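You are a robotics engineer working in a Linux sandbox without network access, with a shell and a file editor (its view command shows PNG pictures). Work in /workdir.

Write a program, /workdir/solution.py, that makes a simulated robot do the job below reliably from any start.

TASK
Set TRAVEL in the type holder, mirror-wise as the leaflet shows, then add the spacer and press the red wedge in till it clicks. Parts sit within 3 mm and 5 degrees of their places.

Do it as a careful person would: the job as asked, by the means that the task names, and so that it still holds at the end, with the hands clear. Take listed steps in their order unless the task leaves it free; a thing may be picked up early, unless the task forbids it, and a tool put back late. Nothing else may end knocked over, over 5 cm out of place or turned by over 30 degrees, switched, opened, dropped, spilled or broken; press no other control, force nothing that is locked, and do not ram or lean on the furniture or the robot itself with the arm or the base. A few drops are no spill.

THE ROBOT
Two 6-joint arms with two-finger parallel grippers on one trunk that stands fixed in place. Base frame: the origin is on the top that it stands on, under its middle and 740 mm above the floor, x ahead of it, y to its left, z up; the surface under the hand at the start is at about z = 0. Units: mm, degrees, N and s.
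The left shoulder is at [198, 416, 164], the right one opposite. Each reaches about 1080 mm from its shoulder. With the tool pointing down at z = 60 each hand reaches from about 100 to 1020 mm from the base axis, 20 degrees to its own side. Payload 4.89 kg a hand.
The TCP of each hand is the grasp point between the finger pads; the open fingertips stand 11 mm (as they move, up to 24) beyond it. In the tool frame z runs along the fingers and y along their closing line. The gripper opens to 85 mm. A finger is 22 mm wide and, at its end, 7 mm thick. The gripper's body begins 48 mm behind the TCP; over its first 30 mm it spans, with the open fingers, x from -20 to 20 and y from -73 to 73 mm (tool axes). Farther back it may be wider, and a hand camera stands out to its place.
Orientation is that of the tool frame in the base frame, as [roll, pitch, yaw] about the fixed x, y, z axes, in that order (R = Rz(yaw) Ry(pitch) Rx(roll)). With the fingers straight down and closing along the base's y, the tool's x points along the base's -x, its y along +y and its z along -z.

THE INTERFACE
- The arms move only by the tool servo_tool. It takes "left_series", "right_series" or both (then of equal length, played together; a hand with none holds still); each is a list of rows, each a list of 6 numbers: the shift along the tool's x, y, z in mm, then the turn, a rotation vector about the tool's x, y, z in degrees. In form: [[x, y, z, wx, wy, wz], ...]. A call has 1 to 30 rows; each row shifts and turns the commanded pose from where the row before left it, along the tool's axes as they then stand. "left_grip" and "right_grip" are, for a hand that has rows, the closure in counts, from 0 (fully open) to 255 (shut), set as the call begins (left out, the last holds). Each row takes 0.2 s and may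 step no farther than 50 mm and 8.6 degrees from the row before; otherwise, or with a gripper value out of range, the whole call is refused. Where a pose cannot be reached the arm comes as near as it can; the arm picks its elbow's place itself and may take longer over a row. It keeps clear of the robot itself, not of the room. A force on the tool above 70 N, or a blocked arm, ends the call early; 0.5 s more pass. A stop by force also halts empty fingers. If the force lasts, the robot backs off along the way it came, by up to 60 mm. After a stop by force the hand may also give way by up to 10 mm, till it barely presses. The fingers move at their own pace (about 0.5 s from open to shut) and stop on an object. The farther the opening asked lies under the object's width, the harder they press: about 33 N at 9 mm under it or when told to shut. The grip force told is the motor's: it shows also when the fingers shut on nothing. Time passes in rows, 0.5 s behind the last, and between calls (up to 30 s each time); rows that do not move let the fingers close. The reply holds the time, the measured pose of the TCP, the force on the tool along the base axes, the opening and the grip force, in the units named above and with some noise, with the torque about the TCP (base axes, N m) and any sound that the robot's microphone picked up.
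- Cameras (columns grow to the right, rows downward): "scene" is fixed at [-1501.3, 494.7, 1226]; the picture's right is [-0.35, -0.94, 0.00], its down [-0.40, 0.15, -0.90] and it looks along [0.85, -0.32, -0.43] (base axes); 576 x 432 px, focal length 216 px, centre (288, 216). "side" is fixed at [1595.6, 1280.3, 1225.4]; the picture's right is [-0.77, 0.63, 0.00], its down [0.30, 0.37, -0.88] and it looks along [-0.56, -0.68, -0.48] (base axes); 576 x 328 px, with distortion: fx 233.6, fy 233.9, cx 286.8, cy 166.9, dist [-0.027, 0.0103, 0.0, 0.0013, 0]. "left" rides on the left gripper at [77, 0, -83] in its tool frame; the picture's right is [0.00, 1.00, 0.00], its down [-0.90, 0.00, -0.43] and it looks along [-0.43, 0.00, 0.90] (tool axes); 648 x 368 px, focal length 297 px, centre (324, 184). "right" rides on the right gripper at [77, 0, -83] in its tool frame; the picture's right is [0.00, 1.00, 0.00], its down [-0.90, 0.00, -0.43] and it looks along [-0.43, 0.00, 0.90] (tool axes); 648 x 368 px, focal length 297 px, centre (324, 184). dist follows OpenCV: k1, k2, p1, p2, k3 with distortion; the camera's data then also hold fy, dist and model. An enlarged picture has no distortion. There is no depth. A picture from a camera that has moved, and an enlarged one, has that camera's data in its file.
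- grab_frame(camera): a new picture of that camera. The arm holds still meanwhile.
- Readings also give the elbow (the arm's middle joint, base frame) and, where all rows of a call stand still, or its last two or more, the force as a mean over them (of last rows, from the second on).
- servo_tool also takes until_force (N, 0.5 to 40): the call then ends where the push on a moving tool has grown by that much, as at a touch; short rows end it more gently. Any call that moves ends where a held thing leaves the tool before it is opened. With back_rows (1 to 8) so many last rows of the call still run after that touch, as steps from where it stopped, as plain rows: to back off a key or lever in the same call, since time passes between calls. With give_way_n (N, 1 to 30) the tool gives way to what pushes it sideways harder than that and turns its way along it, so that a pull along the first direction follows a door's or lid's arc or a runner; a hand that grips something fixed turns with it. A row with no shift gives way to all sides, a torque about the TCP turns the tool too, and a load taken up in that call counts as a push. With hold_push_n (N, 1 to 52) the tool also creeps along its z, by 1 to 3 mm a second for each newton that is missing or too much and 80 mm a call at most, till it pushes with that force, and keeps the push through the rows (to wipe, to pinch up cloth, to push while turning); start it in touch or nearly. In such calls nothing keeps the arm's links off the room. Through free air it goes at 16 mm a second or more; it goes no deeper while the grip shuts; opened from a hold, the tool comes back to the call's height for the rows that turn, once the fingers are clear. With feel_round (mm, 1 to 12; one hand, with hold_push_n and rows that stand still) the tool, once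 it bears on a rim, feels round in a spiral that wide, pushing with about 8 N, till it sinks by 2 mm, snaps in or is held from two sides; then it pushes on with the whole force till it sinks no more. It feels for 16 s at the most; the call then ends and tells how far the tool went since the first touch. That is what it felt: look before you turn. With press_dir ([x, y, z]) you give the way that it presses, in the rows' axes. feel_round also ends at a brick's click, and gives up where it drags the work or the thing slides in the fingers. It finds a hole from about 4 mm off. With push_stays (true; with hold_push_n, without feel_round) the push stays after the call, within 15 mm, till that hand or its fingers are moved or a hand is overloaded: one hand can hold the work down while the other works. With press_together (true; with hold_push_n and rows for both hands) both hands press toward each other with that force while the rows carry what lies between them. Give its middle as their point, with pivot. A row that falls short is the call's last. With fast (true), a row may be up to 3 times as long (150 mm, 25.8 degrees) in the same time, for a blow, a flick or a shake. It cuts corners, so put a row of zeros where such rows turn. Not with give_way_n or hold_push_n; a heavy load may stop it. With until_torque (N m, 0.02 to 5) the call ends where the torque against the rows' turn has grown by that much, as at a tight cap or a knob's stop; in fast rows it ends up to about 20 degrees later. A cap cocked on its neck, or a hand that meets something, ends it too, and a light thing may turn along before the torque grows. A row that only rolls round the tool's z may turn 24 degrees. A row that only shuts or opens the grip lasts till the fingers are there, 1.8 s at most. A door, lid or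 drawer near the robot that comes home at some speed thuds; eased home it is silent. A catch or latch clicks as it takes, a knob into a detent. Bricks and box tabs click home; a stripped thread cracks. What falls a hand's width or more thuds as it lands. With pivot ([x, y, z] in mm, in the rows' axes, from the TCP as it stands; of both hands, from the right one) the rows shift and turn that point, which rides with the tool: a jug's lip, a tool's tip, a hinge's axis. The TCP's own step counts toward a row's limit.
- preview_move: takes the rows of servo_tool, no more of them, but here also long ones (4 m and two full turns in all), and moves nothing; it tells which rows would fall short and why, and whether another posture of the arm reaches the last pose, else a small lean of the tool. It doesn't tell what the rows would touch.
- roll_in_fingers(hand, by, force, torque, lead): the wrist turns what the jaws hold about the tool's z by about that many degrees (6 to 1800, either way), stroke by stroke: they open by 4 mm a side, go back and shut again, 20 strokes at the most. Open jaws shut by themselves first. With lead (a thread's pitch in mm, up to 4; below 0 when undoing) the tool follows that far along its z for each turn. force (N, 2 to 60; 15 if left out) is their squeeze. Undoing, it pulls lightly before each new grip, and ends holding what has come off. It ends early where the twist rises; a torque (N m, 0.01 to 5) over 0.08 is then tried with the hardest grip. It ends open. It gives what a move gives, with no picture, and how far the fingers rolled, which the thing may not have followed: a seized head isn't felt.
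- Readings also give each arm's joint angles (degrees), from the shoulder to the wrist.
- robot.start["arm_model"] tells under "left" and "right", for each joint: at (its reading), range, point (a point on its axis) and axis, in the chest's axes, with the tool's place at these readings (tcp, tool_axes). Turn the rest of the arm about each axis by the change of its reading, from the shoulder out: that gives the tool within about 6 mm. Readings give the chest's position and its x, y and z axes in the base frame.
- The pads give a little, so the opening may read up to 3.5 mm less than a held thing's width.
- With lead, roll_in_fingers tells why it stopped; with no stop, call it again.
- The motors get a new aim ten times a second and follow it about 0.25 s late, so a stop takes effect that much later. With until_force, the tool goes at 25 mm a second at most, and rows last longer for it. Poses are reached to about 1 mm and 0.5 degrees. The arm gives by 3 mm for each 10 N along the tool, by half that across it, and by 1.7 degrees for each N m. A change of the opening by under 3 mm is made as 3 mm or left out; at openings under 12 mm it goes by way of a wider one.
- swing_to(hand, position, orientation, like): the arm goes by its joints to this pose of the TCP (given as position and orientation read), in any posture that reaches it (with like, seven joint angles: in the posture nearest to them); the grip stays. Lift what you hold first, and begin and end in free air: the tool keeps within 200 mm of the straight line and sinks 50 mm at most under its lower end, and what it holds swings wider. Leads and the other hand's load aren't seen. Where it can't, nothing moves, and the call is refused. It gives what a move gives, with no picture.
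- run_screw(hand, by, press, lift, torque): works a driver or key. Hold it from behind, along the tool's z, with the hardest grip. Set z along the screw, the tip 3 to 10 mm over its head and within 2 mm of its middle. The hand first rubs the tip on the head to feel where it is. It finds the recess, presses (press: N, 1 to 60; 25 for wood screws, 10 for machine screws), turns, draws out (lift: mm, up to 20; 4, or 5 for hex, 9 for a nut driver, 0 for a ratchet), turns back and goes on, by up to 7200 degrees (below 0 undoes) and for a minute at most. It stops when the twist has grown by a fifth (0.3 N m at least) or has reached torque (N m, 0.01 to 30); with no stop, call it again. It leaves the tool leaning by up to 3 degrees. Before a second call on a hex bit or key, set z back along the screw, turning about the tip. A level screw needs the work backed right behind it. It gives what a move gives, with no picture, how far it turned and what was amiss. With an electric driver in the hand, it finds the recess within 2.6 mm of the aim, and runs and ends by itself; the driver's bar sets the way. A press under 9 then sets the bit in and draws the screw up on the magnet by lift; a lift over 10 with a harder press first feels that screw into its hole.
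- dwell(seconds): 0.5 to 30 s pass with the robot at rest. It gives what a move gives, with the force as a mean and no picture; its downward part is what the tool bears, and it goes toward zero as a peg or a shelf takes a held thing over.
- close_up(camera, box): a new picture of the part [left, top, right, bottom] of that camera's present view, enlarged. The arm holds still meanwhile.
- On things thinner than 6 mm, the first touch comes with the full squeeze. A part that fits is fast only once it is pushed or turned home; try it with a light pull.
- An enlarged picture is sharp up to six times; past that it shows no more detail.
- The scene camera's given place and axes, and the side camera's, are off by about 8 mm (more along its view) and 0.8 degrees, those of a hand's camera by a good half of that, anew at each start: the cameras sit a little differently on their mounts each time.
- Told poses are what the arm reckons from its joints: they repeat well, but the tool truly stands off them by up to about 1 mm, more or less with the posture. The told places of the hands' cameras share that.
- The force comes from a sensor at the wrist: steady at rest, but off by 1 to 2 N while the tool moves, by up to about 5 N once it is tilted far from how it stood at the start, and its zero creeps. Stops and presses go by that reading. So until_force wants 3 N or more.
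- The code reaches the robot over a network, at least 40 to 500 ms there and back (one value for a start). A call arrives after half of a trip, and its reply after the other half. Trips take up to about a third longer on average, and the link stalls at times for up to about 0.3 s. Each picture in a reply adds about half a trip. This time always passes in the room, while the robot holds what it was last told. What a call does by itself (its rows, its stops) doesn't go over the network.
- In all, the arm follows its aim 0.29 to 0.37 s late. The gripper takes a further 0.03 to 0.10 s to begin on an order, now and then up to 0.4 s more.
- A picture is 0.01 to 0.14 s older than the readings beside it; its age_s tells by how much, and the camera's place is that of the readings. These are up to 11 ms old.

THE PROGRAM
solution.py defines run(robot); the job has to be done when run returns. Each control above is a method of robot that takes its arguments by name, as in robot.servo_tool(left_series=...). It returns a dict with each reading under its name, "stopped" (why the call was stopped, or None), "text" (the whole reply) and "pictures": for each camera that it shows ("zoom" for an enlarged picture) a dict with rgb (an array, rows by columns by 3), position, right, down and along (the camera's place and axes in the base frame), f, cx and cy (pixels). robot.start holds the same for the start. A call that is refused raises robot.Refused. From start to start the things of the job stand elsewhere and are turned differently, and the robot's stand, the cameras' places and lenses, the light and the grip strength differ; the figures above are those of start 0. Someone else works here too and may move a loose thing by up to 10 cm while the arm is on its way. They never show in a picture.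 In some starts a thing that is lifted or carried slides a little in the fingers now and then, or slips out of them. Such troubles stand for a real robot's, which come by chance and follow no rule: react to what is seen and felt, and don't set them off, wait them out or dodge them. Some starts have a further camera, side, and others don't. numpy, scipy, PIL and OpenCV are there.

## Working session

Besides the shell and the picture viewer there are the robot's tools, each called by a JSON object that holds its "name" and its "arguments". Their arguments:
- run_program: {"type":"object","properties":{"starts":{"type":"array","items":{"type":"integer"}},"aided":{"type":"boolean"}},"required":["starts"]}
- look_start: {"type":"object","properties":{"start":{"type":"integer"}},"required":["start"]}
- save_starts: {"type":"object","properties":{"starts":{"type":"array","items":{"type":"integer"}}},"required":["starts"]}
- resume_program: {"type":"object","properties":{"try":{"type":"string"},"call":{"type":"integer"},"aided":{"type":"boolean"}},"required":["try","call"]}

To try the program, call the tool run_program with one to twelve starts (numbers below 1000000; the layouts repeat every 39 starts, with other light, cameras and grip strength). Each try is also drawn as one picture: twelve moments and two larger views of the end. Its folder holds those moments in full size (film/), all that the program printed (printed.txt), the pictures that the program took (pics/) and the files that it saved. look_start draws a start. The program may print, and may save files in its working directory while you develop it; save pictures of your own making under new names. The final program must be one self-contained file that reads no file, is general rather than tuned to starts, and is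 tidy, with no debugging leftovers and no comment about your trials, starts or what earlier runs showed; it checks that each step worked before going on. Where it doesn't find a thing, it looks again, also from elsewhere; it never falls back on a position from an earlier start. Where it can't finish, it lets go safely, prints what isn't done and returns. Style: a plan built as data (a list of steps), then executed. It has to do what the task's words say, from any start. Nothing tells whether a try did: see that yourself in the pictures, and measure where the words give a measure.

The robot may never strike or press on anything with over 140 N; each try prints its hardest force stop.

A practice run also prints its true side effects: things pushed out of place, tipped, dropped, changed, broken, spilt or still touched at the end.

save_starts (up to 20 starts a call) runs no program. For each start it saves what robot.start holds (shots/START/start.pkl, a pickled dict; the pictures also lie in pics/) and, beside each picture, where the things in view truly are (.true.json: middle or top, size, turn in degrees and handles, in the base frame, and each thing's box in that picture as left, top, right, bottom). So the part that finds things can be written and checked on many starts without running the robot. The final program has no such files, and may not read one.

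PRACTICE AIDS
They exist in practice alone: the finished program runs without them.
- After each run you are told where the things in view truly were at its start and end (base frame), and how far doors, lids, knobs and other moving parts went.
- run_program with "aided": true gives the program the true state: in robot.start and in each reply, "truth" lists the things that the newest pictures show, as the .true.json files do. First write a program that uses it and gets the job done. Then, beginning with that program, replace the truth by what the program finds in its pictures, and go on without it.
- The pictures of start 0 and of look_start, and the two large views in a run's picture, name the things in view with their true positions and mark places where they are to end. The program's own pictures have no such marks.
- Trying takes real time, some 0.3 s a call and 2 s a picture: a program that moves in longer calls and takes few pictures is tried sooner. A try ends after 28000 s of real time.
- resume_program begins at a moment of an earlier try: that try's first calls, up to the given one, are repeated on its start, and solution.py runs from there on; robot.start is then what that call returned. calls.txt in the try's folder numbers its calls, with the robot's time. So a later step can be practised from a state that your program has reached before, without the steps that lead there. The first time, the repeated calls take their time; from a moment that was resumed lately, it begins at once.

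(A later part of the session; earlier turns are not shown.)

```bash
cd /workdir; cat src/d_scene.py src/e_arm.py
```

```text
# ---------------------------------------------------------------- what stands on the table

Care = namedtuple('Care', 'reach gap intrusion')
CARES = (Care(8, 1.5, 0), Care(4, 1.2, 25), Care(1, 0.3, 60), Care(-3, 0.3, 60), Care(-7, 0.3, 120), Care(-12, -1, 300))
CELL, MAP_CORNER, TALLEST = 10.0, np.array([-500.0, -700.0]), 300.0
FOREARM_CLEAR, AHEAD_OF_FEET = 170.0, 200.0
CELLS = MAP_CORNER + CELL * np.moveaxis(np.indices((150, 190)), 0, -1)


def grown(hull, margin):
    """A hull's corners with a level margin round them."""
    return np.vstack([hull + (margin * np.cos(a), margin * np.sin(a), 0) for a in np.radians(range(0, 360, 45))])


class Room:
    """The free room over the table: known things as upright boxes, all else as a map of heights."""

    def __init__(self, hulls, table, heights, swings):
        self.table, self.heights, self.swings = table, heights, swings
        boxes = [cv2.minAreaRect(np.float32(hull[:, :2])) for hull in hulls]
        self.axes = np.reshape([turn('z', angle)[:2, :2].T for _, _, angle in boxes], (-1, 2))
        self.middles = (self.axes * np.repeat([box[0] for box in boxes], 2, axis=0).reshape(-1, 2)).sum(1)
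        self.halves = np.ravel([box[1] for box in boxes]) / 2
        self.tops = np.array([hull[:, 2].max() for hull in hulls])

    def apart(self, points):
        """Each point's distance from the known things; negative inside."""
        beside = np.abs(points[:, :2] @ self.axes.T - self.middles) - self.halves
        apart = np.maximum(np.maximum(beside[:, ::2], beside[:, 1::2]), points[:, 2:] - self.tops)
        return apart.min(1, initial=np.inf)

    def gap(self, points):
        """The least distance of the points from the table and the known things, up to 15 mm."""
        low = points[points[:, 2] < self.tops.max(initial=0) + 15]
        return min(self.apart(low).min(initial=15), points[:, 2].min() - self.table)

    def intrusion(self, points):
        """How deep the points reach into room that was not seen to be empty."""
        cells = np.clip(np.round((points[:, :2] - MAP_CORNER) / CELL), 0, np.array(self.heights.shape) - 1)
        return (self.heights[tuple(cells.astype(int).T)] - points[:, 2]).max()

    def margins(self, side, tool, outline, least_reach=-np.inf):
        """How near the arm comes to the robot itself and to known things, and how deep it reaches into unseen room."""
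        joints = joints_for(side, tool)
        if joints[0] > self.swings[side] or np.any(joints != np.clip(joints, *JOINT_RANGE.T)):
            return Care(-np.inf, 0, 0)
        balls, hand = arm_balls(side, joints), apply(tool, outline)
        if (reach := self_margin(side, balls, hand)) < least_reach:
            return Care(reach, 0, 0)
        forearm = np.vstack(balls[FOREARM_BALLS, None] + BALL_RADII[FOREARM_BALLS, None, None] * UNDERSIDE)
        low, ahead = forearm[forearm[:, 2] < FOREARM_CLEAR], forearm[forearm[:, 0] > AHEAD_OF_FEET]
        return Care(reach, self.gap(np.vstack([hand, low])), self.intrusion(np.vstack([hand, low - 25 * UP, ahead])))

    def allows(self, side, tool, opening, care):
        reach, gap, intrusion = self.margins(side, tool, hand_points(round(opening)), care.reach)
        return reach >= care.reach and gap >= care.gap and intrusion <= care.intrusion

    def way_out(self, load, hand):
        """The level shift that takes a load from under or beside other things before it is lifted."""
        for distance in (0, 4, 8, 12):
            shifts = [way for way in grown(np.zeros((1, 3)), distance) if self.apart(load + way).min() > 2.5]
            if shifts:
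                return max(shifts, key=lambda way: self.apart(np.vstack([load, hand]) + way).min())
        return np.zeros(3)

    def hides(self, points, eye):
        toward = (eye - points) / np.linalg.norm(eye - points, axis=1, keepdims=True)
        rays = points[:, None] + np.array([1.5, 4, 8, 13, 19, 26])[:, None] * toward[:, None]
        return (self.apart(rays.reshape(-1, 3)) < -0.2).reshape(rays.shape[:2]).any(1)


class Scene:
    """Where things were last seen.

    Spares are the hulls of letters that the word does not need, bumps those of things that the fingers came down on.
    """

    def __init__(self):
        self.holder, self.places, self.spares, self.bumps, self.pictures = None, {}, [], [], []
        self.heights = np.full(CELLS.shape[:2], TALLEST)
        self.bare, self.case = np.zeros(CELLS.shape[:2], bool), []

    @property
    def table(self):
        return 0.0 if self.holder is None else self.holder[2, 3] - RIM_HEIGHT

    def holder_hulls(self):
        return [] if self.holder is None else [apply(self.holder, box_corners(*box)) for box in HOLDER_BOXES]

    def part_hulls(self, without=None):
        return [apply(at, part.corners) for part, at in self.places.items() if part is not without]

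    def room(self, without=None):
        hulls = self.holder_hulls() + self.part_hulls(without) + self.spares + self.bumps
        return Room(hulls, self.table, self.heights, {side: self.swing(side) for side in MIRROR})

    def swing(self, side):
        """How far an arm may turn inward: where the table goes on behind it, things may stand in its shoulder's way."""
        behind = CELLS - apply(MIRROR[side], ARM_FOOT)[:2]
        return 5 if self.bare[(behind[..., 0] < -360) & (np.abs(behind[..., 1]) < 300)].sum() > 100 else 180

    def is_set(self, part, at=None, along=4.5):
        """Whether the part, as last seen or at that pose, stands in the channel within so far of its place."""
        at = self.places.get(part) if at is None else at
        return at is not None and any(
            np.all(np.abs(difference(self.holder @ part.place, at @ alike)) < (along, 3, 2.5, 4, 4, 4))
            for alike in part.alike)

    def note_bump(self, pads, ceiling):
        """One of the pads has come down on something; if that is lower than the ceiling, keep it in mind."""
        height = np.vstack(pads)[:, 2].min()
        if height < ceiling:
            self.bumps += [np.minimum(pad, (np.inf, np.inf, height)) for pad in pads]

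    def chart(self):
        """Map how tall unknown things may be: room is empty where the table or the type case shows through it."""
        known = [grown(hull, 8) for hull in self.holder_hulls() + self.part_hulls() + self.spares]
        levels = np.arange(0, TALLEST + 1, 15)
        layers = [np.dstack([CELLS, np.full(CELLS.shape[:2], self.table + z)]) for z in levels]
        empty = np.zeros((len(levels), *CELLS.shape[:2]), bool)
        empty[-1] = True
        for picture in self.pictures:
            case = cv2.dilate(picture.wooden, None) * picture.silhouette(self.case)
            through = (picture.green + case + picture.silhouette(known) > 0) * picture.past_robot
            through = cv2.erode(through, np.ones((5, 5)))
            empty |= [sample(through, picture.project(layer)) > 0 for layer in layers]
            self.bare |= sample(picture.green * picture.past_robot, picture.project(layers[0])) > 0
        tall = ndimage.maximum_filter(levels[empty.argmax(0)], 3)
        self.heights = self.table + np.where(tall > 0, tall, -TALLEST)

    def new_things(self, pairs):
        """The middles of unknown things round the holder, from pairs of an earlier and a present picture."""
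        grid = apply(self.holder, np.moveaxis(np.mgrid[-110:190:2.5, -80:80:2.5, -36:40:2.5], 0, -1))
        points, room = grid.reshape(-1, 3), self.room()
        known = [grown(hull, 1.5) for hull in self.part_hulls() + self.spares]
        votes = np.zeros(len(points))
        for before, now in pairs:
            changed = now.changes(before, self.holder[2, 3] - 15)
            votes += sample((3 * changed - 2) * now.in_view * (1 - now.silhouette(known)), now.project(points))
        free = np.array([room.apart(layer.reshape(-1, 3)) > 0 for layer in grid])
        mass = ndimage.gaussian_filter((votes.clip(0) * free.ravel()).reshape(grid.shape[:3]), 2.5)
        peaks = (mass == ndimage.maximum_filter(mass, 9)) & (mass > 0.4)
        return grid[peaks][np.argsort(-mass[peaks])][:4]

    def free_spots(self, without):
        """Places on the bare table with room round them, the handiest first."""
        points = np.column_stack([CELLS.reshape(-1, 2), np.full(self.bare.size, self.table)])
        room = np.minimum(ndimage.distance_transform_edt(self.bare).ravel() * CELL, self.room(without).apart(points))
        far = np.linalg.norm(points - self.holder[:3, 3], axis=1)
        merit = np.where(room > 40, np.minimum(room, 80) - 0.2 * far, -np.inf)
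        spots = []
        while len(spots) < 8 and merit.max() > -np.inf:
            spots.append(points[merit.argmax(), :2])
            merit[np.linalg.norm(points[:, :2] - spots[-1], axis=1) < 70] = -np.inf
        return spots


# ---------------------------------------------------------------- moving

ROW_STEP, ROW_TURN, MOST_ROWS = 36.0, 7.5, 30
TRAVEL_LEVELS = (0, 110, 150, 220, 300, 400)


def in_rows(poses, step=ROW_STEP):
    """The poses after the first, with others put between them so that each is one row from the last."""
    result = []
    for a, b in zip(poses, poses[1:]):
        six = difference(a, b)
        count = int(max(np.linalg.norm(six[:3]) / step, np.linalg.norm(six[3:]) / ROW_TURN)) + 1
        result += [a @ twist(six * k / count) for k in range(1, count + 1)]
    return result


def way_between(side, start, goal, level):
    """Up to the level, over by the joints, and down."""
    ends = [raised(end, max(level - end[2, 3], 0)) for end in (start, goal)]
    joints = [joints_for(side, end) for end in ends]
    count = int(np.abs(joints[1] - joints[0]).max() / 6) + 2
    over = [tool_at(side, angles) for angles in np.linspace(*joints, count)]
    for tool, height in zip(over, np.linspace(ends[0][2, 3], ends[1][2, 3], count)):
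        tool[2, 3] = height
    return in_rows([start] + over + [goal])


def detours(side, start, goal):
    """Ways that lead by a point aside."""
    chance, joints = np.random.default_rng(0), [joints_for(side, end) for end in (start, goal)]
    for _ in range(200):
        aside = tool_at(side, joints[0] + chance.uniform(0.1, 0.9) * (joints[1] - joints[0]))
        aside = shift(*chance.normal(0, 130, 2), chance.uniform(110, 400) - aside[2, 3]) @ aside
        first, second = chance.uniform(0, aside[2, 3], 2)
        yield way_between(side, start, aside, first) + way_between(side, aside, goal, second)


def safest_way(side, start, goal, danger, climbing):
    """The way with the least danger, and of those the lowest; a detour only where no direct way is safe."""
    direct = [way_between(side, start, goal, level) for level in TRAVEL_LEVELS]
    unavoidable, best, least = 20 + min(3 * (danger(start) + danger(goal)), 300), None, np.inf
    for number, way in enumerate(itertools.chain(direct, detours(side, start, goal))):
        effort = climbing * sum(tool[2, 3] for tool in way)
        costs = itertools.takewhile(lambda cost: cost < least, itertools.accumulate(map(danger, way), initial=effort))
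        if len(costs := list(costs)) > len(way):
            best, least, safe = way, costs[-1], costs[-1] - effort < unavoidable
        if safe and number >= len(direct) - 1:
            break
    return best


class Arm:
    """One arm with its gripper and camera.  aim is the pose that it has been told to hold."""

    def __init__(self, robot, side):
        self.robot, self.side = robot, side
        self.correction, self.calibrated, self.sounds = np.zeros(6), False, set()
        self.read(robot.start)
        self.aim = self.tool

    def read(self, reply):
        rotation = Rotation.from_euler('xyz', reply[self.side + '_orientation'], degrees=True)
        self.tool = pose(rotation.as_matrix(), reply[self.side + '_position'])
        self.force = np.array(reply[self.side + '_wrist_force'])
        self.opening = reply[self.side + '_gripper_width']
        self.sounds.add(str(reply.get('heard')))

    def send(self, poses, opening=None, **options):
        """One call of the servo; gives why it was stopped, if it was."""
        options[self.side + '_series'] = [difference(a, b).tolist() for a, b in zip([self.aim] + poses, poses)]
        if opening is not None:
            options[self.side + '_grip'] = int(np.clip(round(3 * (FULL_OPENING - opening)), 0, 255))
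        try:
            reply = self.robot.servo_tool(**options)
        except self.robot.Refused as refusal:
            raise Trouble(f'a move was refused: {refusal}')
        self.read(reply)
        self.aim = self.tool if reply['stopped'] else poses[-1]
        return reply['stopped']

    def follow(self, poses, opening=None, touch=None):
        """Run through the poses; with touch (N), end at a touch and tell whether there was one."""
        for first in range(0, len(poses), MOST_ROWS):
            stopped = self.send(poses[first:first + MOST_ROWS], opening, **({'until_force': touch} if touch else {}))
            if stopped and touch and 'force on the tool' in stopped:
                return True
            if stopped or not is_near(self.aim, self.tool, 10 if touch else 6, 2.5):
                self.aim = self.tool
                if not stopped:
                    raise OutOfReach('the arm fell short of its aim')
                raise Trouble(stopped) if 'held thing' in stopped else Hindered(stopped)
            self.aim = self.aim @ twist(0.4 * difference(self.aim, self.tool))
        return False

    def line(self, goal, step=ROW_STEP, **options):
        return self.follow(in_rows([self.aim, goal], step), **options)

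    def grip(self, opening):
        self.follow([self.aim], opening)

    def travel(self, goal, room, opening=None, load=np.empty((0, 3))):
        """Go to the goal by a way that keeps clear; load is what it holds, in the tool frame.

        Where the way has to lead through room that was not seen to be empty, the arm feels its way.
        """
        outline, snags = np.vstack([hand_points(round(self.opening)), load]), []
        widens = opening is not None and opening > self.opening + 2

        def danger(tool):
            reach, gap, intrusion = room.margins(self.side, tool, outline)
            return (10 * np.clip(6 + 6 * len(snags) - reach, 0, 100) + 20 * max(8 - gap, 0)
                    + 3 * max(intrusion + 10, 0) + 300 * sum(is_near(tool, snag, 25, 25) for snag in snags))

        def is_unseen(tool):
            return room.margins(self.side, tool, outline).intrusion > 0

        while len(snags) < 4:
            way = safest_way(self.side, self.aim, goal, danger, 0.02 if len(load) else 0.0001)
            with contextlib.suppress(OutOfReach):
                for unseen, stretch in itertools.groupby(way, is_unseen):
                    if self.follow(list(stretch), None if widens else opening, touch=10 if unseen else None):
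                        raise Hindered('the hand met something on its way')
                return self.grip(opening) if widens else None
            reached = np.argmin([np.linalg.norm(difference(self.tool, tool)) for tool in way])
            if reached >= len(way) - 2:
                break
            snags.append(way[reached + 1])
            with contextlib.suppress(OutOfReach):
                self.line(way[max(reached - 1, 0)])
        raise OutOfReach('the arm cannot get there')

    def visit(self, view, room):
        """Go as near to that view as the arm can."""
        with contextlib.suppress(OutOfReach):
            self.travel(view, room, FULL_OPENING)

    def look(self):
        data = self.robot.grab_frame(camera=self.side)['pictures'][self.side]
        return Picture(data, self.side, self.correction, self.tool, self.opening)

    def close_up(self, points, margin):
        """An enlarged picture of these points and a margin (mm) round them."""
        eye = self.tool @ CAMERA_POSE @ twist(self.correction)
        local = apply(np.linalg.inv(eye), points)
        depth = np.maximum(local[:, 2:], 20)
        low = (PICTURE_SIZE / 2 + FOCAL * (local[:, :2] - margin) / depth).min(0)
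        high = (PICTURE_SIZE / 2 + FOCAL * (local[:, :2] + margin) / depth).max(0)
        half = PICTURE_SIZE / 2 * np.clip(((high - low) / PICTURE_SIZE).max(), 1 / 6, 1)
        middle = np.clip((low + high) / 2, half, PICTURE_SIZE - half)
        reply = self.robot.close_up(camera=self.side, box=np.r_[middle - half, middle + half].tolist())
        return Picture(reply['pictures']['zoom'], self.side, self.correction, self.tool, self.opening)

    def views_of(self, point, room, count, distances=(200, 300)):
        """Poses from which to see the point, as unlike each other as can be, in the order of the wrist's roll."""
        views = [looking_at(point, distance, heading, pitch) for distance in distances
                 for pitch in (0, -16, CAMERA_PITCH) for heading in range(0, 360, 30)]
        for care in CARES:
            poses = [tool for tool in views if room.allows(self.side, tool, FULL_OPENING, Care(care.reach, 15, 0))]
            if len(poses) >= count:
                break
        traits = np.array([np.r_[(point - apply(tool, CAMERA)) / 150, tool[:3, 1] / 2] for tool in poses])
        chosen = [0] if poses else []
        while len(chosen) < min(count, len(poses)):
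            chosen.append(cdist(traits, traits[chosen]).min(1).argmax())
        return sorted((poses[k] for k in chosen), key=lambda tool: joints_for(self.side, tool)[5])
```

```bash
cd /workdir; cat src/f_plan.py src/g_look.py
```

```text
# ---------------------------------------------------------------- choosing grips

HOVER = 50.0
FINGER_ROOM = 8.0
STEEPEST_GRIP = 62.0
PRESS_DEPTH = 20.0
Grasp = namedtuple('Grasp', 'tool width narrowest cost')
Move = namedtuple('Move', 'side start grasp goal')


def grasp_within(part, approach, closing, limits, asides, cost):
    """The grip from that way whose pads cover most of the part and keep within the (normal, least) limits."""
    axes = np.column_stack([np.cross(closing, approach), closing, approach])
    width = np.ptp(part.corners @ closing)
    depths = np.arange(-10, 3.1, 0.25)
    aside, depth = (grid.ravel() for grid in np.meshgrid(asides, depths))
    tcp = part.middle + np.outer(aside, axes[:, 0]) + np.outer(depth - tip_reach(width), approach)
    pad, inner = pad_points(width, 1.0) @ axes.T, (part.inner - part.middle) @ axes
    beside_pad = np.abs(np.subtract.outer(inner[:, 0], asides)) < PAD_WIDTH / 2
    cover = (np.float32(inner[:, 2] < depths[:, None]) @ beside_pad).ravel() / len(inner)
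    for normal, least in limits:
        cover[tcp @ normal + (pad @ normal).min() < least] = 0
    best = np.argmax(cover + 0.001 * (depth - np.abs(aside)))
    if cover[best] < 0.12:
        return None
    square = any(closing @ face > 0.999 for face in part.closings)
    narrowest = width if square else min(part.width, BODY_DEPTH)
    return Grasp(pose(axes, tcp[best]), width, narrowest, cost + 100 * max(0.3 - cover[best], 0))


@functools.lru_cache(None)
def setting_grasps(part):
    """Grips that leave the pads clear of the rim and of the part before, upright or leaning along the channel."""
    grasps = []
    for lean, side in itertools.product(range(-40, 41, 10), (1, -1)):
        clear = apply(turn('y', max(lean, 0)), (-1, 0, 0))
        limits = [(UP, CHANNEL_DEPTH + 2), (clear, clear @ (part.width / 2, 0, BODY_HEIGHT + RELIEF) + 0.5)]
        grasps.append(grasp_within(part, apply(turn('y', lean), -UP), np.array([0, side, 0]), limits,
                                   np.arange(-15, 15.1, 0.25), abs(lean)))
    return [grasp for grasp in grasps if grasp]


@functools.lru_cache(None)
def turning_grasps(part, face, onto):
    """Grips that take the part off one face and put it down on the same or a neighbouring one."""
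    downs, grasps = np.array([part.faces[face], part.faces[onto]]), []
    limits = [(-down, 2.5 - (part.corners @ down).max()) for down in downs]
    swing = angle_between(*downs) / 2
    for closing in part.closings:
        if swing > 55 or np.abs(downs @ closing).max() > 0.01:
            continue
        for tilt, aside in itertools.product(range(-45, 46, 15), (0, 5, -5, 9, -9)):
            if swing + abs(tilt) < STEEPEST_GRIP:
                approach = apply(twist(np.r_[0, 0, 0, closing * tilt]), downs.sum(0) / np.linalg.norm(downs.sum(0)))
                grasps.append(grasp_within(part, approach, closing, limits, [aside], swing + abs(tilt) + abs(aside)))
    return [grasp for grasp in grasps if grasp]


def pinches(part, at, floors):
    """Grips from any side, square with the part or not, whose pads stay above one of those heights."""
    headings = [np.degrees(np.arctan2(*(at[:2, :3] @ closing)[::-1])) + 90 for closing in part.closings]
    for heading, pitch, floor in itertools.product(headings + list(range(0, 360, 15)), (0, 25, -25, 45, -45), floors):
        _, closing, approach = tool_pose((0, 0, 0), heading, pitch)[:3, :3].T @ at[:3, :3]
        if np.ptp(part.corners @ closing) < 30:
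            for aside in (0, 7, -7):
                skew = min(angle_between(closing, face) for face in part.closings)
                if grasp := grasp_within(part, approach, closing, [(at[2, :3], floor - at[2, 3])], [aside],
                                         2 * skew + abs(pitch) / 2 + abs(aside)):
                    yield grasp


def pressing_poses(point):
    """Poses that put the lowest part of the shut fingertips on the point, with their lean."""
    for lean, heading in itertools.product((0, 15, -15, 30, -30, 45, -45), range(0, 360, 30)):
        tool = tool_pose((0, 0, 0), heading, lean)
        tips = apply(tool, pad_points(0, 1.0))
        yield shift(*(point - tips[tips[:, 2] < tips[:, 2].min() + 0.1].mean(0))) @ tool, abs(lean)


class Planner:
    """Chooses the next move of one part: straight to its place, or first to a free spot for a new grip."""

    def __init__(self, scene, part, side, failures):
        self.scene, self.part, self.failures = scene, part, failures
        self.room, self.spots = scene.room(part), scene.free_spots(part)
        self.sides = {name: 0 if name == side else 14 for name in MIRROR}
        self.care, self.settings, self.stages = CARES[0], [], {}

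    def can_reach(self, side, tool, opening):
        """Whether the hand can come down to that pose, and has not failed there twice."""
        if -tool[2, 2] < np.cos(np.radians(STEEPEST_GRIP)) or abs(tool[2, 1]) > 0.15:
            return False
        misses = [difference(tool, failed) for name, failed in self.failures if name == side]
        return (sum(np.linalg.norm(miss) < 8 for miss in misses) < 2
                and all(self.room.allows(side, raised(tool, height), opening, self.care) for height in (0, HOVER)))

    def can_grip(self, side, at, grasp):
        return self.can_reach(side, at @ grasp.tool, grasp.width + FINGER_ROOM)

    def can_take(self, side, at, grasp):
        """Whether the hand gets at the part there, and the shutting fingers catch nothing else."""
        shut = apply(at @ grasp.tool, hand_points(round(grasp.width - 3)))
        return self.room.gap(shut) > -0.5 and self.can_grip(side, at, grasp)

    def by_cost(self, grasps):
        return sorted(((grasp.cost + extra, side, grasp) for grasp in grasps for side, extra in self.sides.items()),
                      key=lambda option: option[0])

    def rests(self, face):
        """Poses on the free spots with that face down."""
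        return [self.part.resting(self.part.faces[face], *spot, yaw, self.scene.table)
                for spot in self.spots for yaw in range(0, 360, 30)]

    def good_rests(self, face, stops):
        """Those rests from which the part gets to its place with that many more stops."""
        if (face, stops) not in self.stages:
            self.stages[face, stops] = [at for at in self.rests(face) if self.move_from(at, stops)]
        return self.stages[face, stops]

    def move_from(self, at, stops):
        """The first move of a way to the part's place with that many stops, or None."""
        part = self.part
        if stops == 0:
            return next((Move(side, at @ alike, grasp, None) for _, side, grasp in self.settings
                         for alike in part.alike if self.can_take(side, at @ alike, grasp)), None)
        face = part.face_down(at)
        for onto in range(len(part.faces)):
            grasps = turning_grasps(part, face, onto)
            if grasps and (goals := self.good_rests(onto, stops - 1)):
                for _, side, grasp in self.by_cost(grasps):
                    if self.can_take(side, at, grasp):
                        for goal in goals:
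                            if self.can_grip(side, goal, grasp):
                                return Move(side, at, grasp, goal)
        return None

    def move_clear(self, at):
        """A move that takes the part, just as it lies, out of a tight place to a free spot, or None."""
        part, table = self.part, self.scene.table
        heights = {part.lowest(at), table + 8, table + RIM_HEIGHT, *(bump[:, 2].max() for bump in self.scene.bumps)}
        floors = [height + self.care.gap + 0.3 for height in sorted(heights) if height > part.lowest(at) - 0.1]
        for _, side, grasp in self.by_cost(pinches(part, at, floors)):
            if self.can_take(side, at, grasp) and (goal := self.spot_for(side, grasp, at)) is not None:
                return Move(side, at, grasp, goal)
        return None

    def spot_for(self, side, grasp, at):
        """A pose on a free spot, leaning as this one does, where the part can be left with that grip; or None."""
        level = raised(at, self.scene.table - self.part.lowest(at))
        goals = (shift(*(spot - at[:2, 3]), 0) @ self.part.swivelled(level, yaw)
                 for spot in self.spots for yaw in range(0, 360, 30))
        return next((goal for goal in goals if self.can_grip(side, goal, grasp)), None)

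    def next_move(self):
        at, place = self.scene.places[self.part], self.scene.holder @ self.part.place
        for self.care in CARES:
            options = [option for option in self.by_cost(setting_grasps(self.part))
                       if self.can_grip(option[1], place, option[2])]
            if options:
                self.settings = [option for option in options if option[0] < options[0][0] + 16]
                break
        for self.care in CARES:
            self.stages = {}
            for stops in range(4):
                if move := self.move_from(at, stops):
                    return move
            if self.care is not CARES[0] and self.room.apart(apply(at, self.part.corners)).min() < 25:
                if move := self.move_clear(at):
                    return move
        return None

    def way_down(self, side, grasp, at):
        """A free spot where the part that was taken at that pose can be left again."""
        for self.care in CARES:
            if (goal := self.spot_for(side, grasp, at)) is not None:
                return goal
        raise Trouble('there is no room to put it down')

    def press(self, point):
        """The hand and the pose with which to press on the point.  The arm gives, so its aim has to go deeper."""
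        options = [(lean + extra, side, tool) for tool, lean in pressing_poses(point)
                   for side, extra in self.sides.items()]
        for self.care in CARES:
            for _, side, tool in sorted(options, key=lambda option: option[0]):
                deepest = self.room.margins(side, raised(tool, -PRESS_DEPTH), hand_points(0))
                if deepest.reach >= self.care.reach and self.can_reach(side, tool, 0):
                    return side, tool
        raise Trouble('neither hand can get at it')


# ---------------------------------------------------------------- finding things

SURVEY_HEIGHT = 400.0
SURVEY_VIEWS = [tool_pose((x, y, SURVEY_HEIGHT), heading, CAMERA_PITCH) for x, y, heading in (
    (330, 700, 180), (380, 450, 180), (320, 130, 180), (150, 190, 160), (470, 280, 180), (300, 0, 210),
    (430, 600, 230), (150, 720, 230), (400, 200, 120))]
VIEW_BEHIND = PARKED['right'] @ turn('y', 55)
GOOD_FIT, GOOD_HINT, LEGIBLE = 0.65, 0.55, 0.5


class Finder:
    """The two arms, of which one works while the other is parked, and what they find with their cameras."""

    def __init__(self, robot, parts):
        self.arms = {side: Arm(robot, side) for side in MIRROR}
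        self.arm, self.scene, self.empty_holder, self.surveyed = self.arms['left'], Scene(), [], False
        self.parts, self.letters = parts, [part for part in parts if part.outlines]

    def use(self, side):
        if self.arm.side != side:
            self.arm.travel(PARKED[self.arm.side], self.scene.room())
            self.arm = self.arms[side]
        if not self.arm.calibrated:
            self.calibrate([], 0.5)

    def look_from(self, view):
        """A wide picture from there, which also goes into the map."""
        self.arm.visit(view, self.scene.room())
        self.scene.pictures.append(self.arm.look())
        return self.scene.pictures[-1]

    def find_holder(self):
        scene, found = self.scene, []
        for arm in self.arms.values():
            arm.line(raised(arm.aim, SURVEY_HEIGHT - arm.aim[2, 3]))
        self.arms['right'].visit(VIEW_BEHIND, scene.room())
        scene.pictures.append(self.arms['right'].look())
        self.arms['right'].travel(PARKED['right'], scene.room())
        for number, view in enumerate(SURVEY_VIEWS):
            picture = self.look_from(view)
            found += [(score, guess, sighting) for guess, score in holder_guesses(picture) if score > 3
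                      for sighting in rim_sightings([picture], guess)]
            if found and number >= 2:
                break
        else:
            raise Trouble('the holder is not to be seen')
        guess = max(found, key=lambda entry: entry[0])[1]
        sightings = [sighting for _, at, sighting in found if np.linalg.norm(difference(guess, at)) < 40]
        scene.holder = fit_camera(sightings, guess, 30, self.arm.correction)
        scene.chart()
        self.calibrate(sightings, 30)
        self.empty_holder = scene.pictures[-4:]

    def calibrate(self, distant, doubt):
        """Look at the holder from several sides to learn how this hand's camera sits on its mount."""
        def adjust():
            sightings = distant + rim_sightings(pictures, scene.holder)
            if sightings:
                scene.holder = fit_camera(sightings, known, doubt, arm.correction)
            return sum(picture in pictures for picture, _ in sightings)

        arm, scene, known, pictures = self.arm, self.scene, self.scene.holder, []
        for count in (4, 7):
            for view in arm.views_of(known[:3, 3], scene.room(), count):
                self.look_from(view)
                pictures.append(arm.close_up(apply(scene.holder, RIM_CORNERS), 22))
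                adjust()
            if adjust() >= 3:
                arm.calibrated = True
                return scene.chart()
        raise Trouble('the holder does not show clearly enough')

    def survey(self):
        """Look over the table till all the parts are found."""
        scene = self.scene
        for view in SURVEY_VIEWS[1:] + SURVEY_VIEWS[:1]:
            if missing := [part for part in self.parts if part not in scene.places]:
                wide = self.look_from(view)
                if missing[0].outlines:
                    self.read_letters(wide)
                hints = [(part, hint) for part in missing if not part.outlines for hint in self.hints(wide, part)]
                scene.chart()
                for part, (share, point) in hints:
                    if share > GOOD_HINT and part not in scene.places:
                        self.inspect(part, point)
        for part in self.parts:
            if part not in scene.places:
                self.find(part, [])
        for view in self.arm.views_of(np.vstack(scene.case).mean(0), scene.room(), 1, [300]) if scene.case else []:
            self.read_letters(self.look_from(view))
        scene.chart()
        self.surveyed = True

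    def find(self, part, near):
        """Look for a part that is not where it was: first near those points, then everywhere."""
        tried = []
        for point in self.leads(part, near):
            if all(np.linalg.norm(point - other) > 7 for other in tried):
                tried.append(point)
                if self.inspect(part, point):
                    self.read_letters(self.scene.pictures[-1])
                    return self.scene.chart()
        raise Impasse(f'the {part.name} is not to be seen')

    def leads(self, part, near):
        """Points at which the part may be, the likeliest first; the arm looks about for them as they are wanted."""
        scene = self.scene

        def from_views(views):
            for side, view in views:
                self.use(side)
                hints = self.hints(self.look_from(view), part)
                faint.extend(point for share, point in hints if share <= GOOD_HINT)
                yield from (point for share, point in hints if share > GOOD_HINT)

        faint = []
        yield from from_views([(self.arm.side, view) for point in near
                               for view in self.arm.views_of(point, scene.room(), 2, [300])])
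        yield from self.changes_at_holder()
        yield from sorted(faint, key=lambda point: min(np.linalg.norm(point - other) for other in near))[:4]
        faint = []
        yield from from_views(('left', view) for view in SURVEY_VIEWS)
        yield from faint
        for spare in list(scene.spares) if part.outlines else []:
            others = scene.spares = [hull for hull in scene.spares if hull is not spare]
            yield spare.mean(0)
            scene.spares = others + [spare]

    def changes_at_holder(self):
        """Points where something unknown has come to lie on or by the holder since it was empty."""
        self.use('left')
        return self.scene.new_things([(before, self.look_from(before.tool)) for before in self.empty_holder])

    def suggested(self, wide, part, covered=()):
        """Points at which the wide picture's colours suggest such a part, the likeliest first."""
        level = self.scene.table + part.height * 0.7
        return wide.on_level(spots(wide, part, level, [*self.scene.holder_hulls(), *self.scene.part_hulls(), *covered]), level)

    def close_ups(self, wide, points):
        """Those of the points that are in full view, each with a close-up that shows it."""
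        pictures = []
        for point in points:
            around = point + box_corners((-13, -13, -10), (13, 13, 8))
            if wide.shows(around).all():
                if not any(picture.shows(around).all() for picture in pictures):
                    pictures.append(self.arm.close_up(around, 25))
                yield point, max(pictures, key=lambda picture: picture.shows(around).sum())

    def read_letters(self, wide):
        """Note the letters that stand in the type case.  While one of the word's is missing, spares are read again."""
        def apart_from(points, hulls):
            return [hull for hull in hulls if all(np.linalg.norm((hull.mean(0) - point)[:2]) > 13 for point in points)]

        scene, support = self.scene, self.scene.table + CASE_FLOOR
        settled = scene.spares if all(letter in scene.places for letter in self.letters) else []
        in_case = [point for point in self.suggested(wide, self.letters[0], settled)
                   if sample(wide.wooden, wide.project(grown(point[None], 19))).mean() > 0.58]
        for point, picture in self.close_ups(wide, in_case[:20]):
            fits = {part: match_resting([picture], part, point, part.faces[:1], support) for part in self.letters}
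            part = max(fits, key=lambda part: legibility(picture, part, fits[part].at))
            if legibility(picture, part, fits[part].at) > LEGIBLE:
                scene.places.setdefault(part, fits[part].at)
            else:
                part = max(fits, key=lambda part: fits[part].share)
                body = refine([picture], part.body_edges, fits[part].at, (2, 2, 0, 0, 0, 8))
                if body.share < 0.55:
                    continue
                scene.spares = apart_from([point], scene.spares) + [grown(apply(body.at, part.corners), 1.5)]
            scene.case.append(grown(apply(fits[part].at, part.corners), 70))
        scene.spares = apart_from([hull.mean(0) for hull in scene.part_hulls()], scene.spares)

    def hints(self, wide, part):
        """Points where the colours suggest the part, each with how well its shape fits there, the best first."""
        scene, hints = self.scene, []
        for point, picture in self.close_ups(wide, self.suggested(wide, part, scene.spares)[:3]):
            fit = match_resting([picture], part, point, part.faces, scene.table, scene.room().hides)
            hints.append((fit.share, apply(fit.at, part.middle) if fit.share > GOOD_HINT else point))
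        return sorted(hints, key=lambda hint: -hint[0])

    def inspect(self, part, point):
        """Look at the point from several sides, note the part if it is there, and tell whether it is."""
        scene, pictures, hidden = self.scene, [], self.scene.room().hides
        for view in self.arm.views_of(point, scene.room(), 4):
            self.look_from(view)
            pictures.append(self.arm.close_up(point[None], 28))
        if not pictures:
            return False
        on_holder = point[2] > scene.table + RIM_HEIGHT - 5
        fit = best_of(match_resting(pictures, part, point, part.faces, scene.table + support, hidden)
                      for support in ((RIM_HEIGHT - CHANNEL_DEPTH, RIM_HEIGHT) if on_holder else (0, CASE_FLOOR)))
        if fit.share < 0.85:
            fit = best_of([fit, match_tumbled(pictures, part, point, hidden)])
        if found := fit.evidence > 30 and any(self.confirms(picture, part, fit) for picture in pictures):
            scene.places[part] = right_end_up(pictures, part, fit.at)
        return found

    @staticmethod
    def confirms(picture, part, fit):
        face_up = part.outlines and fit.at[2, 2] > 0.9
        return legibility(picture, part, fit.at) > LEGIBLE if face_up else fit.share > GOOD_FIT

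    def resight(self, part, expected, picture=None):
        """Note where the part is if it shows at or close to that pose, and tell whether it does."""
        scene, hidden = self.scene, self.scene.room(part).hides
        picture = picture or self.arm.close_up(apply(expected, part.corners), 10)
        if scene.is_set(part, expected, along=np.inf):
            poses = search([picture], part.edges, [expected], 5, 1.25, scene.holder[:3, :2].T * [[1], [0.4]])
            fit = best_fit([picture], part, [expected] + poses, hidden, (2, 0.5, 0.3, 0, 0, 1), axes=scene.holder[:3, :3])
        else:
            poses = [part.swivelled(expected, yaw) for yaw in range(-15, 16, 5)]
            poses = [expected] + search([picture], part.edges, poses, 7.5, 1.25)[:3]
            fit = best_fit([picture], part, poses, hidden)
            if abs(fit.at[2, 2]) > 0.9:
                fit = fit._replace(at=right_end_up([picture], part, fit.at))
            if part.outlines and (fit.share < 0.9 or not self.confirms(picture, part, fit)):
                other = match_resting([picture], part, apply(expected, part.middle), part.faces, part.lowest(expected), hidden)
                fit = other if other.evidence > fit.evidence + 12 else fit
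        if found := self.confirms(picture, part, fit):
            scene.places[part] = fit.at
        return found
```

```bash
cd /workdir; cat src/h_job.py; cat dev/trace.py
```

```text
# ---------------------------------------------------------------- doing the job

SETTING_GAP = 3.0
OVER_SLOT = 36.0
HARDEST_PRESS = 58.0
SQUEEZE = 12.0


class Job(Finder):
    """The skills that the plan is made of."""

    def __init__(self, robot, parts):
        super().__init__(robot, parts)
        self.held, self.working_at, self.failures, self.traces = None, None, [], {}
        self.disturbed, self.checked, self.clicked = False, 0, False

    def attempt(self, name, action):
        """Run the action; print and give the trouble that it meets, if any, and note at which pose that was."""
        self.working_at = None
        try:
            action()
            return None
        except Trouble as trouble:
            print(f'{name}: {trouble}')
            if self.working_at is not None:
                self.failures += [(self.arm.side, self.working_at)] * (2 if isinstance(trouble, Hindered) else 1)
            return trouble

    def planner(self, part):
        return Planner(self.scene, part, self.arm.side, self.failures)

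    def lose(self, part, *points):
        """Forget where the part is, but keep the points near which to look for it."""
        self.scene.places.pop(part, None)
        self.traces[part] = [np.r_[point[:2], self.scene.table + 10] for point in points]

    def expect(self, part, at, what):
        if not self.resight(part, at):
            self.lose(part, at[:3, 3])
            raise Trouble(what)

    def advance(self, part):
        """Move the part one leg of the way to its place."""
        if self.disturbed:
            self.check_row(self.parts.index(part))
        if part not in self.scene.places:
            self.find(part, self.traces[part])
        if self.scene.is_set(part):
            return
        self.checked = min(self.checked, self.parts.index(part))
        if not (move := self.planner(part).next_move()):
            self.lose(part, self.scene.places[part][:3, 3])
            self.failures, self.scene.bumps = [], []
            raise Impasse('no grip will take it to its place')
        self.use(move.side)
        self.pick(part, move.start, move.grasp)
        if move.goal is None:
            self.insert(part, move.grasp)
        else:
            self.put_down(part, move.grasp, move.goal)

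    def carry(self, at):
        """Bring the held part to that pose and note how it sits in the fingers; give the picture and the fit."""
        arm, (part, grasp, taken_from) = self.arm, self.held
        arm.travel(at @ grasp.tool, self.scene.room(part), load=apply(np.linalg.inv(grasp.tool), part.corners))
        self.check_grip()
        at, middle = arm.tool @ np.linalg.inv(grasp.tool), shift(*part.middle)
        picture = arm.close_up(apply(at, part.corners), 32)
        fit = match_held(picture, part, at, arm.tool)
        slid = difference(at @ middle, fit.at @ middle)
        if seen := fit.share > GOOD_FIT and np.linalg.norm(slid[3:]) < 18:
            if np.linalg.norm(slid[:3]) < 2.5 and np.linalg.norm(slid[3:]) < 5:
                slid = np.r_[grasp.tool[:3, 1] * (grasp.tool[:3, 1] @ slid[:3]), 0, 0, 0]
            grasp = grasp._replace(tool=middle @ np.linalg.inv(middle @ twist(slid)) @ grasp.tool)
            self.held = part, grasp, taken_from
        return picture, grasp, seen

    def grips(self):
        return self.held[1].narrowest - 3.6 < self.arm.opening < self.held[1].width + 1.5

    def check_grip(self):
        if not self.grips():
            raise Trouble(f'the fingers are {self.arm.opening:.1f} mm apart: the part is not squarely between them')

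    def pick(self, part, at, grasp):
        arm, opening = self.arm, grasp.width + FINGER_ROOM
        self.working_at = at @ grasp.tool
        arm.travel(raised(self.working_at, HOVER), self.scene.room(), opening)
        self.expect(part, at, 'it is no longer where it was')
        if not is_near(at, self.scene.places[part], 4.5, 6):
            raise Trouble('it has shifted')
        at = self.scene.places[part]
        tool = at @ grasp.tool
        arm.follow(in_rows([arm.aim, raised(tool, HOVER), raised(tool, 30)], 20))
        if arm.line(tool, step=5, touch=5):
            pads = [apply(arm.tool, pad) for pad in finger_hulls(opening)[::3]]
            self.scene.note_bump(pads, apply(at, part.corners)[:, 2].max() - 4)
            self.lose(part, at[:3, 3])
            raise Trouble('the fingers met something on the way down')
        self.held = part, grasp, at
        arm.grip(grasp.narrowest - SQUEEZE)
        self.check_grip()
        aside = shift(*self.scene.room(part).way_out(apply(at, part.inner), apply(tool, hand_points(round(grasp.width)))))
        arm.follow(in_rows([arm.aim, raised(tool, 3), aside @ raised(tool, 3), aside @ raised(tool, HOVER)], 15))
        self.check_grip()
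        self.scene.bumps.clear()

    def release(self, part, grasp, at):
        """Let go, rise and see that the part stays."""
        self.arm.grip(grasp.width + FINGER_ROOM - 1)
        self.held, self.scene.places[part] = None, at
        self.arm.line(raised(self.arm.aim, HOVER), step=15)
        self.expect(part, at, 'it did not stay as it was put')

    def put_down(self, part, grasp, at, anyhow=False):
        arm, self.working_at = self.arm, at @ grasp.tool
        _, slid, _ = self.carry(raised(at, HOVER))
        if self.scene.room(part).allows(arm.side, at @ slid.tool, grasp.width + FINGER_ROOM, CARES[2]):
            grasp = slid
        arm.follow(in_rows([arm.aim, raised(at @ grasp.tool, HOVER), raised(at @ grasp.tool, 16)], 20))
        arm.line(raised(at @ grasp.tool, -3), step=2, touch=4)
        if not anyhow and arm.tool[2, 3] > (at @ grasp.tool)[2, 3] + 7:
            raise Trouble('the hand met something before the part stood')
        self.release(part, grasp, at)
        if is_near(at, self.scene.places[part], 2.5, 3):
            self.scene.places[part] = at

    def slot(self, part):
        """Where the part comes to stand, in the holder's frame, behind the one before it."""
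        index = self.parts.index(part)
        if index == 0:
            return part.place
        before = self.parts[index - 1]
        seen = apply(np.linalg.inv(self.scene.holder) @ self.scene.places[before], before.middle)
        return shift(min(seen[0] - before.place[0, 3], 0), 0, 0) @ part.place

    def insert(self, part, grasp):
        """Lower the part into the channel, a little short of its place, and slide it up to the row."""
        arm, is_wedge = self.arm, part is self.parts[-1]
        short = shift(-SETTING_GAP, 0, 0) @ self.slot(part)
        self.working_at = self.scene.holder @ part.place @ grasp.tool
        picture, grasp, seen = self.carry(raised(self.scene.holder @ short, OVER_SLOT))
        if not seen:
            raise Trouble('it has slid too far in the fingers')
        short = short @ grasp.tool
        holder = rim_beside(picture, self.scene.holder)
        along = holder[:3, 0]
        arm.sounds.clear()
        if is_wedge:
            if arm.line(raised(holder @ short, CHANNEL_DEPTH + 3), step=3, touch=5):
                raise Trouble('it met something above the channel')
            self.slide(along, SETTING_GAP + 8)
            start = shift(*(-0.4 * along)) @ arm.aim
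        else:
            start = raised(holder @ short, OVER_SLOT - 6)
        self.lower(start, (holder @ short)[2, 3], holder[:3, 1])
        if not is_wedge:
            arm.line(raised(arm.aim, 0.5))
            self.slide(along, SETTING_GAP + 7 + part.place[0, 3] - self.slot(part)[0, 3])
        self.release(part, grasp, holder @ part.place)

    def slide(self, along, farthest):
        if not self.arm.line(shift(*(farthest * along)) @ self.arm.aim, step=2, touch=4):
            raise Trouble('it did not come up against the row')

    def lower(self, start, floor, across):
        """Go down till the tool is at the floor's height; where the rim is in the way, try a little aside."""
        arm = self.arm
        for aside in (0, 0.6, -0.6, 1.2, -1.2) * 2:
            top = shift(*(aside * across)) @ start
            arm.follow(in_rows([arm.aim, raised(arm.aim, top[2, 3] - arm.aim[2, 3]), top], 10))
            arm.line(raised(top, floor - 2.5 - top[2, 3]), step=3, touch=5)
            above = arm.tool[2, 3] - floor
            if above < 7.5:
                return
            if above > CHANNEL_DEPTH + 5:
                break
            start = raised(start, floor + above + 4 - start[2, 3])
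        raise Trouble(f'it stopped {above:.0f} mm above the bottom of the channel')

    def check_row(self, count):
        """See that the first so many parts stand in their places."""
        scene, unseen = self.scene, self.parts[:count]
        self.disturbed = False
        for view in self.arm.views_of(scene.holder[:3, 3], scene.room(), 4):
            if unseen:
                self.arm.visit(view, scene.room())
                picture = self.arm.close_up(apply(scene.holder, RIM_CORNERS), 8)
                unseen = [part for part in unseen
                          if not (self.resight(part, scene.holder @ part.place, picture) and scene.is_set(part))]
        for part in unseen:
            self.lose(part, scene.holder[:3, 3])
        if unseen:
            raise Trouble('not in place: ' + ', '.join(part.name for part in unseen))
        self.checked = count

    def press(self, wedge):
        """Push on the wedge's head with the shut fingers till it clicks."""
        if 'snap' not in self.arm.sounds:
            head = apply(self.scene.places[wedge], (0, 0, wedge.height))
            side, self.working_at = self.planner(wedge).press(head)
            self.use(side)
            arm, tool = self.arm, self.working_at
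            arm.travel(raised(tool, HOVER), self.scene.room(), 0)
            self.expect(wedge, self.scene.places[wedge], 'the wedge is no longer in its place')
            tool = shift(*(apply(self.scene.places[wedge], (0, 0, wedge.height)) - head)) @ tool
            arm.line(raised(tool, 8), step=20)
            arm.sounds.clear()
            idle = arm.force[2]
            for _ in range(30):
                if 'snap' in arm.sounds or abs(arm.force[2] - idle) > HARDEST_PRESS or arm.send([raised(arm.aim, -1.5)]):
                    break
            arm.line(raised(tool, HOVER), step=15)
        self.clicked = 'snap' in self.arm.sounds
        if not self.clicked:
            raise Trouble('it did not click')

    def recover(self):
        """After a trouble: rise clear, and put down whatever is still in the hand."""
        arm = self.arm
        if self.held:
            part, grasp, taken_from = self.held
            self.disturbed = self.disturbed or np.linalg.norm(arm.tool[:2, 3] - self.scene.holder[:2, 3]) < 150
            if not self.grips() and (arm.opening < grasp.width or arm.tool[2, 3] < (taken_from @ grasp.tool)[2, 3] + 5):
                self.let_go()
        arm.line(raised(arm.aim, max(self.scene.table + 110 - arm.aim[2, 3], 0)), step=15)
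        if self.held:
            spot = self.planner(part).way_down(arm.side, grasp, taken_from)
            self.put_down(part, grasp, spot, anyhow=True)

    def let_go(self):
        part, grasp, taken_from = self.held
        self.held = None
        self.lose(part, self.arm.tool[:3, 3], taken_from[:3, 3])
        self.arm.grip(max(self.arm.opening, grasp.width) + FINGER_ROOM - 1)

    def leave(self):
        """Take the hand clear; if it still holds something, first let that down where it is."""
        arm = self.arm
        if self.held:
            with contextlib.suppress(Trouble):
                arm.line(raised(arm.aim, self.scene.table - arm.aim[2, 3]), step=4, touch=5)
            self.let_go()
        arm.line(raised(arm.aim, max(self.scene.table + 150 - arm.aim[2, 3], 0)))


Step = namedtuple('Step', 'name action is_done tries')


def make_plan(job):
    *row, wedge = job.parts

    def setting(part):
        return Step(f'set the {part.name}', lambda: job.advance(part), lambda: job.clicked or job.scene.is_set(part), 30)

    def checking(name, count):
        return Step(name, lambda: job.check_row(count), lambda: job.checked >= count, 4)

    return [
        Step('find the holder', job.find_holder, lambda: job.arms['left'].calibrated, 2),
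        Step('find the parts', job.survey, lambda: job.surveyed, 2),
        *[setting(part) for part in row],
        checking('check the word and the spacer', len(row)),
        setting(wedge),
        Step('press the wedge in till it clicks', lambda: job.press(wedge), lambda: job.clicked, 4),
        checking('check the locked holder', len(job.parts)),
    ]


def run(robot):
    job = Job(robot, make_parts())
    plan, tried = make_plan(job), Counter()
    while (step := next((step for step in plan if not step.is_done()), None)) and tried[step.name] < step.tries:
        trouble = job.attempt(step.name, step.action)
        tried[step.name] += 10 if isinstance(trouble, Impasse) else 1
        if trouble and all(job.attempt('recover', job.recover) for _ in range(4)):
            job.attempt('let go', job.leave)
    job.attempt('take the hands clear', job.leave)
    undone = [step.name for step in plan if not step.is_done()]
    print('Not done: ' + '; '.join(undone) if undone else f'{WORD} is set and the wedge has clicked in.')


# ---- development tracing
import pickle, time, traceback, warnings; warnings.simplefilter("ignore")
LOG=[]; PICS=[]; JOB=[]; T0=time.time()
def note(*a): LOG.append('%6.1f '%(time.time()-T0)+' '.join(str(x) for x in a))
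np.set_printoptions(suppress=True,linewidth=200,precision=2)
_pinit=Picture.__init__
def _rec(self,data,side,correction,tool,opening):
    _pinit(self,data,side,correction,tool,opening); self.n=len(PICS)
    d={k:v for k,v in data.items() if k!='rgb'}; d['png']=cv2.imencode('.png',self.rgb)[1]
    PICS.append(dict(data=d,tool=tool,opening=opening,correction=correction,side='left' if correction is JOB[0].arms['left'].correction else 'right')); note('   pic',self.n,'f',round(self.focal))
Picture.__init__=_rec
def short(x):
    if isinstance(x,Part): return x.name
    if isinstance(x,Picture): return 'pic%d'%x.n
    if isinstance(x,Fit): return 'Fit(%s %.2f %s)'%(short(x.at),x.share,x.evidence)
    if isinstance(x,Grasp): return 'G(%s w%.0f c%.0f)'%(short(x.tool),x.width,x.cost)
    if isinstance(x,np.ndarray) and x.shape==(4,4): return '%s%s'%(x[:3,3].round(1),Rotation.from_matrix(x[:3,:3]).as_euler('xyz',degrees=True).round(1))
    if isinstance(x,(list,tuple)): return '['+','.join(short(y) for y in x[:8])+']'
    if isinstance(x,float): return '%.2f'%x
    return str(x) if not callable(x) else ''
def wrap(owner,name,after=False):
    f=owner[name] if isinstance(owner,dict) else getattr(owner,name)
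    def g(*a,**k):
        args=' '.join(short(x) for x in a if not isinstance(x,(Finder,Planner,Arm,Scene)))
        if not after: note(name,args)
        r=f(*a,**k)
        if after: note('  ',name,args,'->',short(r))
        return r
    if isinstance(owner,dict): owner[name]=g
    else: setattr(owner,name,g)
for n in 'advance pick insert put_down release press check_row recover leave lose'.split(): wrap(Job,n)
for n in 'find inspect read_letters'.split(): wrap(Finder,n)
wrap(Scene,'new_things',True)
for n in 'hints resight'.split(): wrap(Finder,n,True)
wrap(Planner,'next_move',True); wrap(globals(),'rim_in',True); wrap(globals(),'fit_camera',True)
_mh=match_held
def match_held(picture,part,at,tool):
    f=_mh(picture,part,at,tool); note('   held',short(picture),part.name,'%.2f'%f.share,difference(at@shift(*part.middle),f.at@shift(*part.middle)))
    H=JOB[0].scene.holder
    if np.linalg.norm(at[:2,3]-H[:2,3])<75:
        note('   rim',difference(H,rim_beside(picture,H)))
    return f
_conf=Finder.confirms
def conf(picture,part,fit):
    r=_conf(picture,part,fit); H=JOB[0].scene.holder
    note('     confirms',short(picture),part.name,short(fit),'leg %.2f'%legibility(picture,part,fit.at) if part.outlines else '',r,difference(H@part.place,fit.at) if np.linalg.norm(fit.at[:3,3]-H[:3,3])<70 else ''); return r
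Finder.confirms=staticmethod(conf)
_send=Arm.send
def send(self,poses,opening=None,**o):
    r=_send(self,poses,opening,**o); job=JOB[0]; extra=''
    if job.held and job.scene.holder is not None:
        part,grasp,_=job.held; d=difference(job.scene.holder@part.place,self.tool@np.linalg.inv(grasp.tool))
        if np.linalg.norm(d[:3])<45: extra='slot %s'%d[:3]
    note('     send',self.side,len(poses),'open',opening,o,'->',short(self.tool),'miss',difference(poses[-1],self.tool)[:3].round(1),'F',self.force,'w',self.opening,extra,r or '',self.sounds-{'None'} or '')
    return r
Arm.send=send
_att=Job.attempt
SNAPS={}; CALLS=[0]
def snapshot():
    j=JOB[0]; sc=j.scene; nm=lambda d:{p.name:v for p,v in d.items()}
    SNAPS[CALLS[0]]=pickle.dumps(dict(holder=sc.holder,places=nm(sc.places),spares=sc.spares,case=sc.case,heights=sc.heights,bare=sc.bare,pictures=[p.n for p in sc.pictures],side=j.arm.side,
        arms={s:(a.correction,a.calibrated,a.aim,a.sounds) for s,a in j.arms.items()},traces=nm(j.traces),flat={k:getattr(j,k) for k in ('failures','surveyed','checked','clicked')}))
def restore(j,run,call):
    d=pickle.load(open('/workdir/runs/%s/trace.pkl'%run,'rb')); s=pickle.loads(d['snaps'][call]); sc=j.scene; P={p.name:p for p in j.parts}; CALLS[0]=call
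    sc.holder,sc.spares,sc.case,sc.heights,sc.bare=[s[k] for k in 'holder spares case heights bare'.split()]
    sc.places={P[k]:v for k,v in s['places'].items()}; j.traces={P[k]:v for k,v in s['traces'].items()}; j.__dict__.update(s['flat']); j.arm=j.arms[s['side']]
    for k,a in j.arms.items(): a.correction[:],a.calibrated,a.aim,a.sounds=s['arms'][k]
    for n in s['pictures']:
        e=d['pics'][n]; data=dict(e['data']); data['rgb']=cv2.imdecode(data.pop('png'),1); sc.pictures.append(Picture(data,e['side'],j.arms[e['side']].correction,e['tool'],e['opening']))
class Counted:
    def __init__(s,r): s.r=r
    def __getattr__(s,k):
        v=getattr(s.r,k)
        if k in ('start','Refused'): return v
        def g(**a): CALLS[0]+=1; return v(**a)
        return g
def attempt(self,name,action):
    if not JOB[0].held: snapshot()
    note('STEP',name,'call',CALLS[0])
    def act():
        try: action()
        except Trouble as e: note('TROUBLE',name,e); raise
    return _att(self,name,act)
Job.attempt=attempt
_jinit=Job.__init__
def jinit(self,*a):
    JOB.append(self); _jinit(self,*a)
    if 'RESUME' in globals(): restore(self,*RESUME)
Job.__init__=jinit
_run=run
def run(robot):
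    try: _run(Counted(robot))
    except Exception: note(traceback.format_exc()); print(traceback.format_exc()[-700:])
    finally:
        open('log.txt','w').write('\n'.join(LOG)); sc=JOB[0].scene
        pickle.dump(dict(snaps=SNAPS,pics=PICS,holder=sc.holder,places={p.name:a for p,a in sc.places.items()},spares=sc.spares,heights=sc.heights,bare=sc.bare),open('trace.pkl','wb'))
        import resource; print('%d pics %.0fs cpu %.0f rss %d'%(len(PICS),time.time()-T0,time.process_time(),resource.getrusage(0).ru_maxrss/1024))
```

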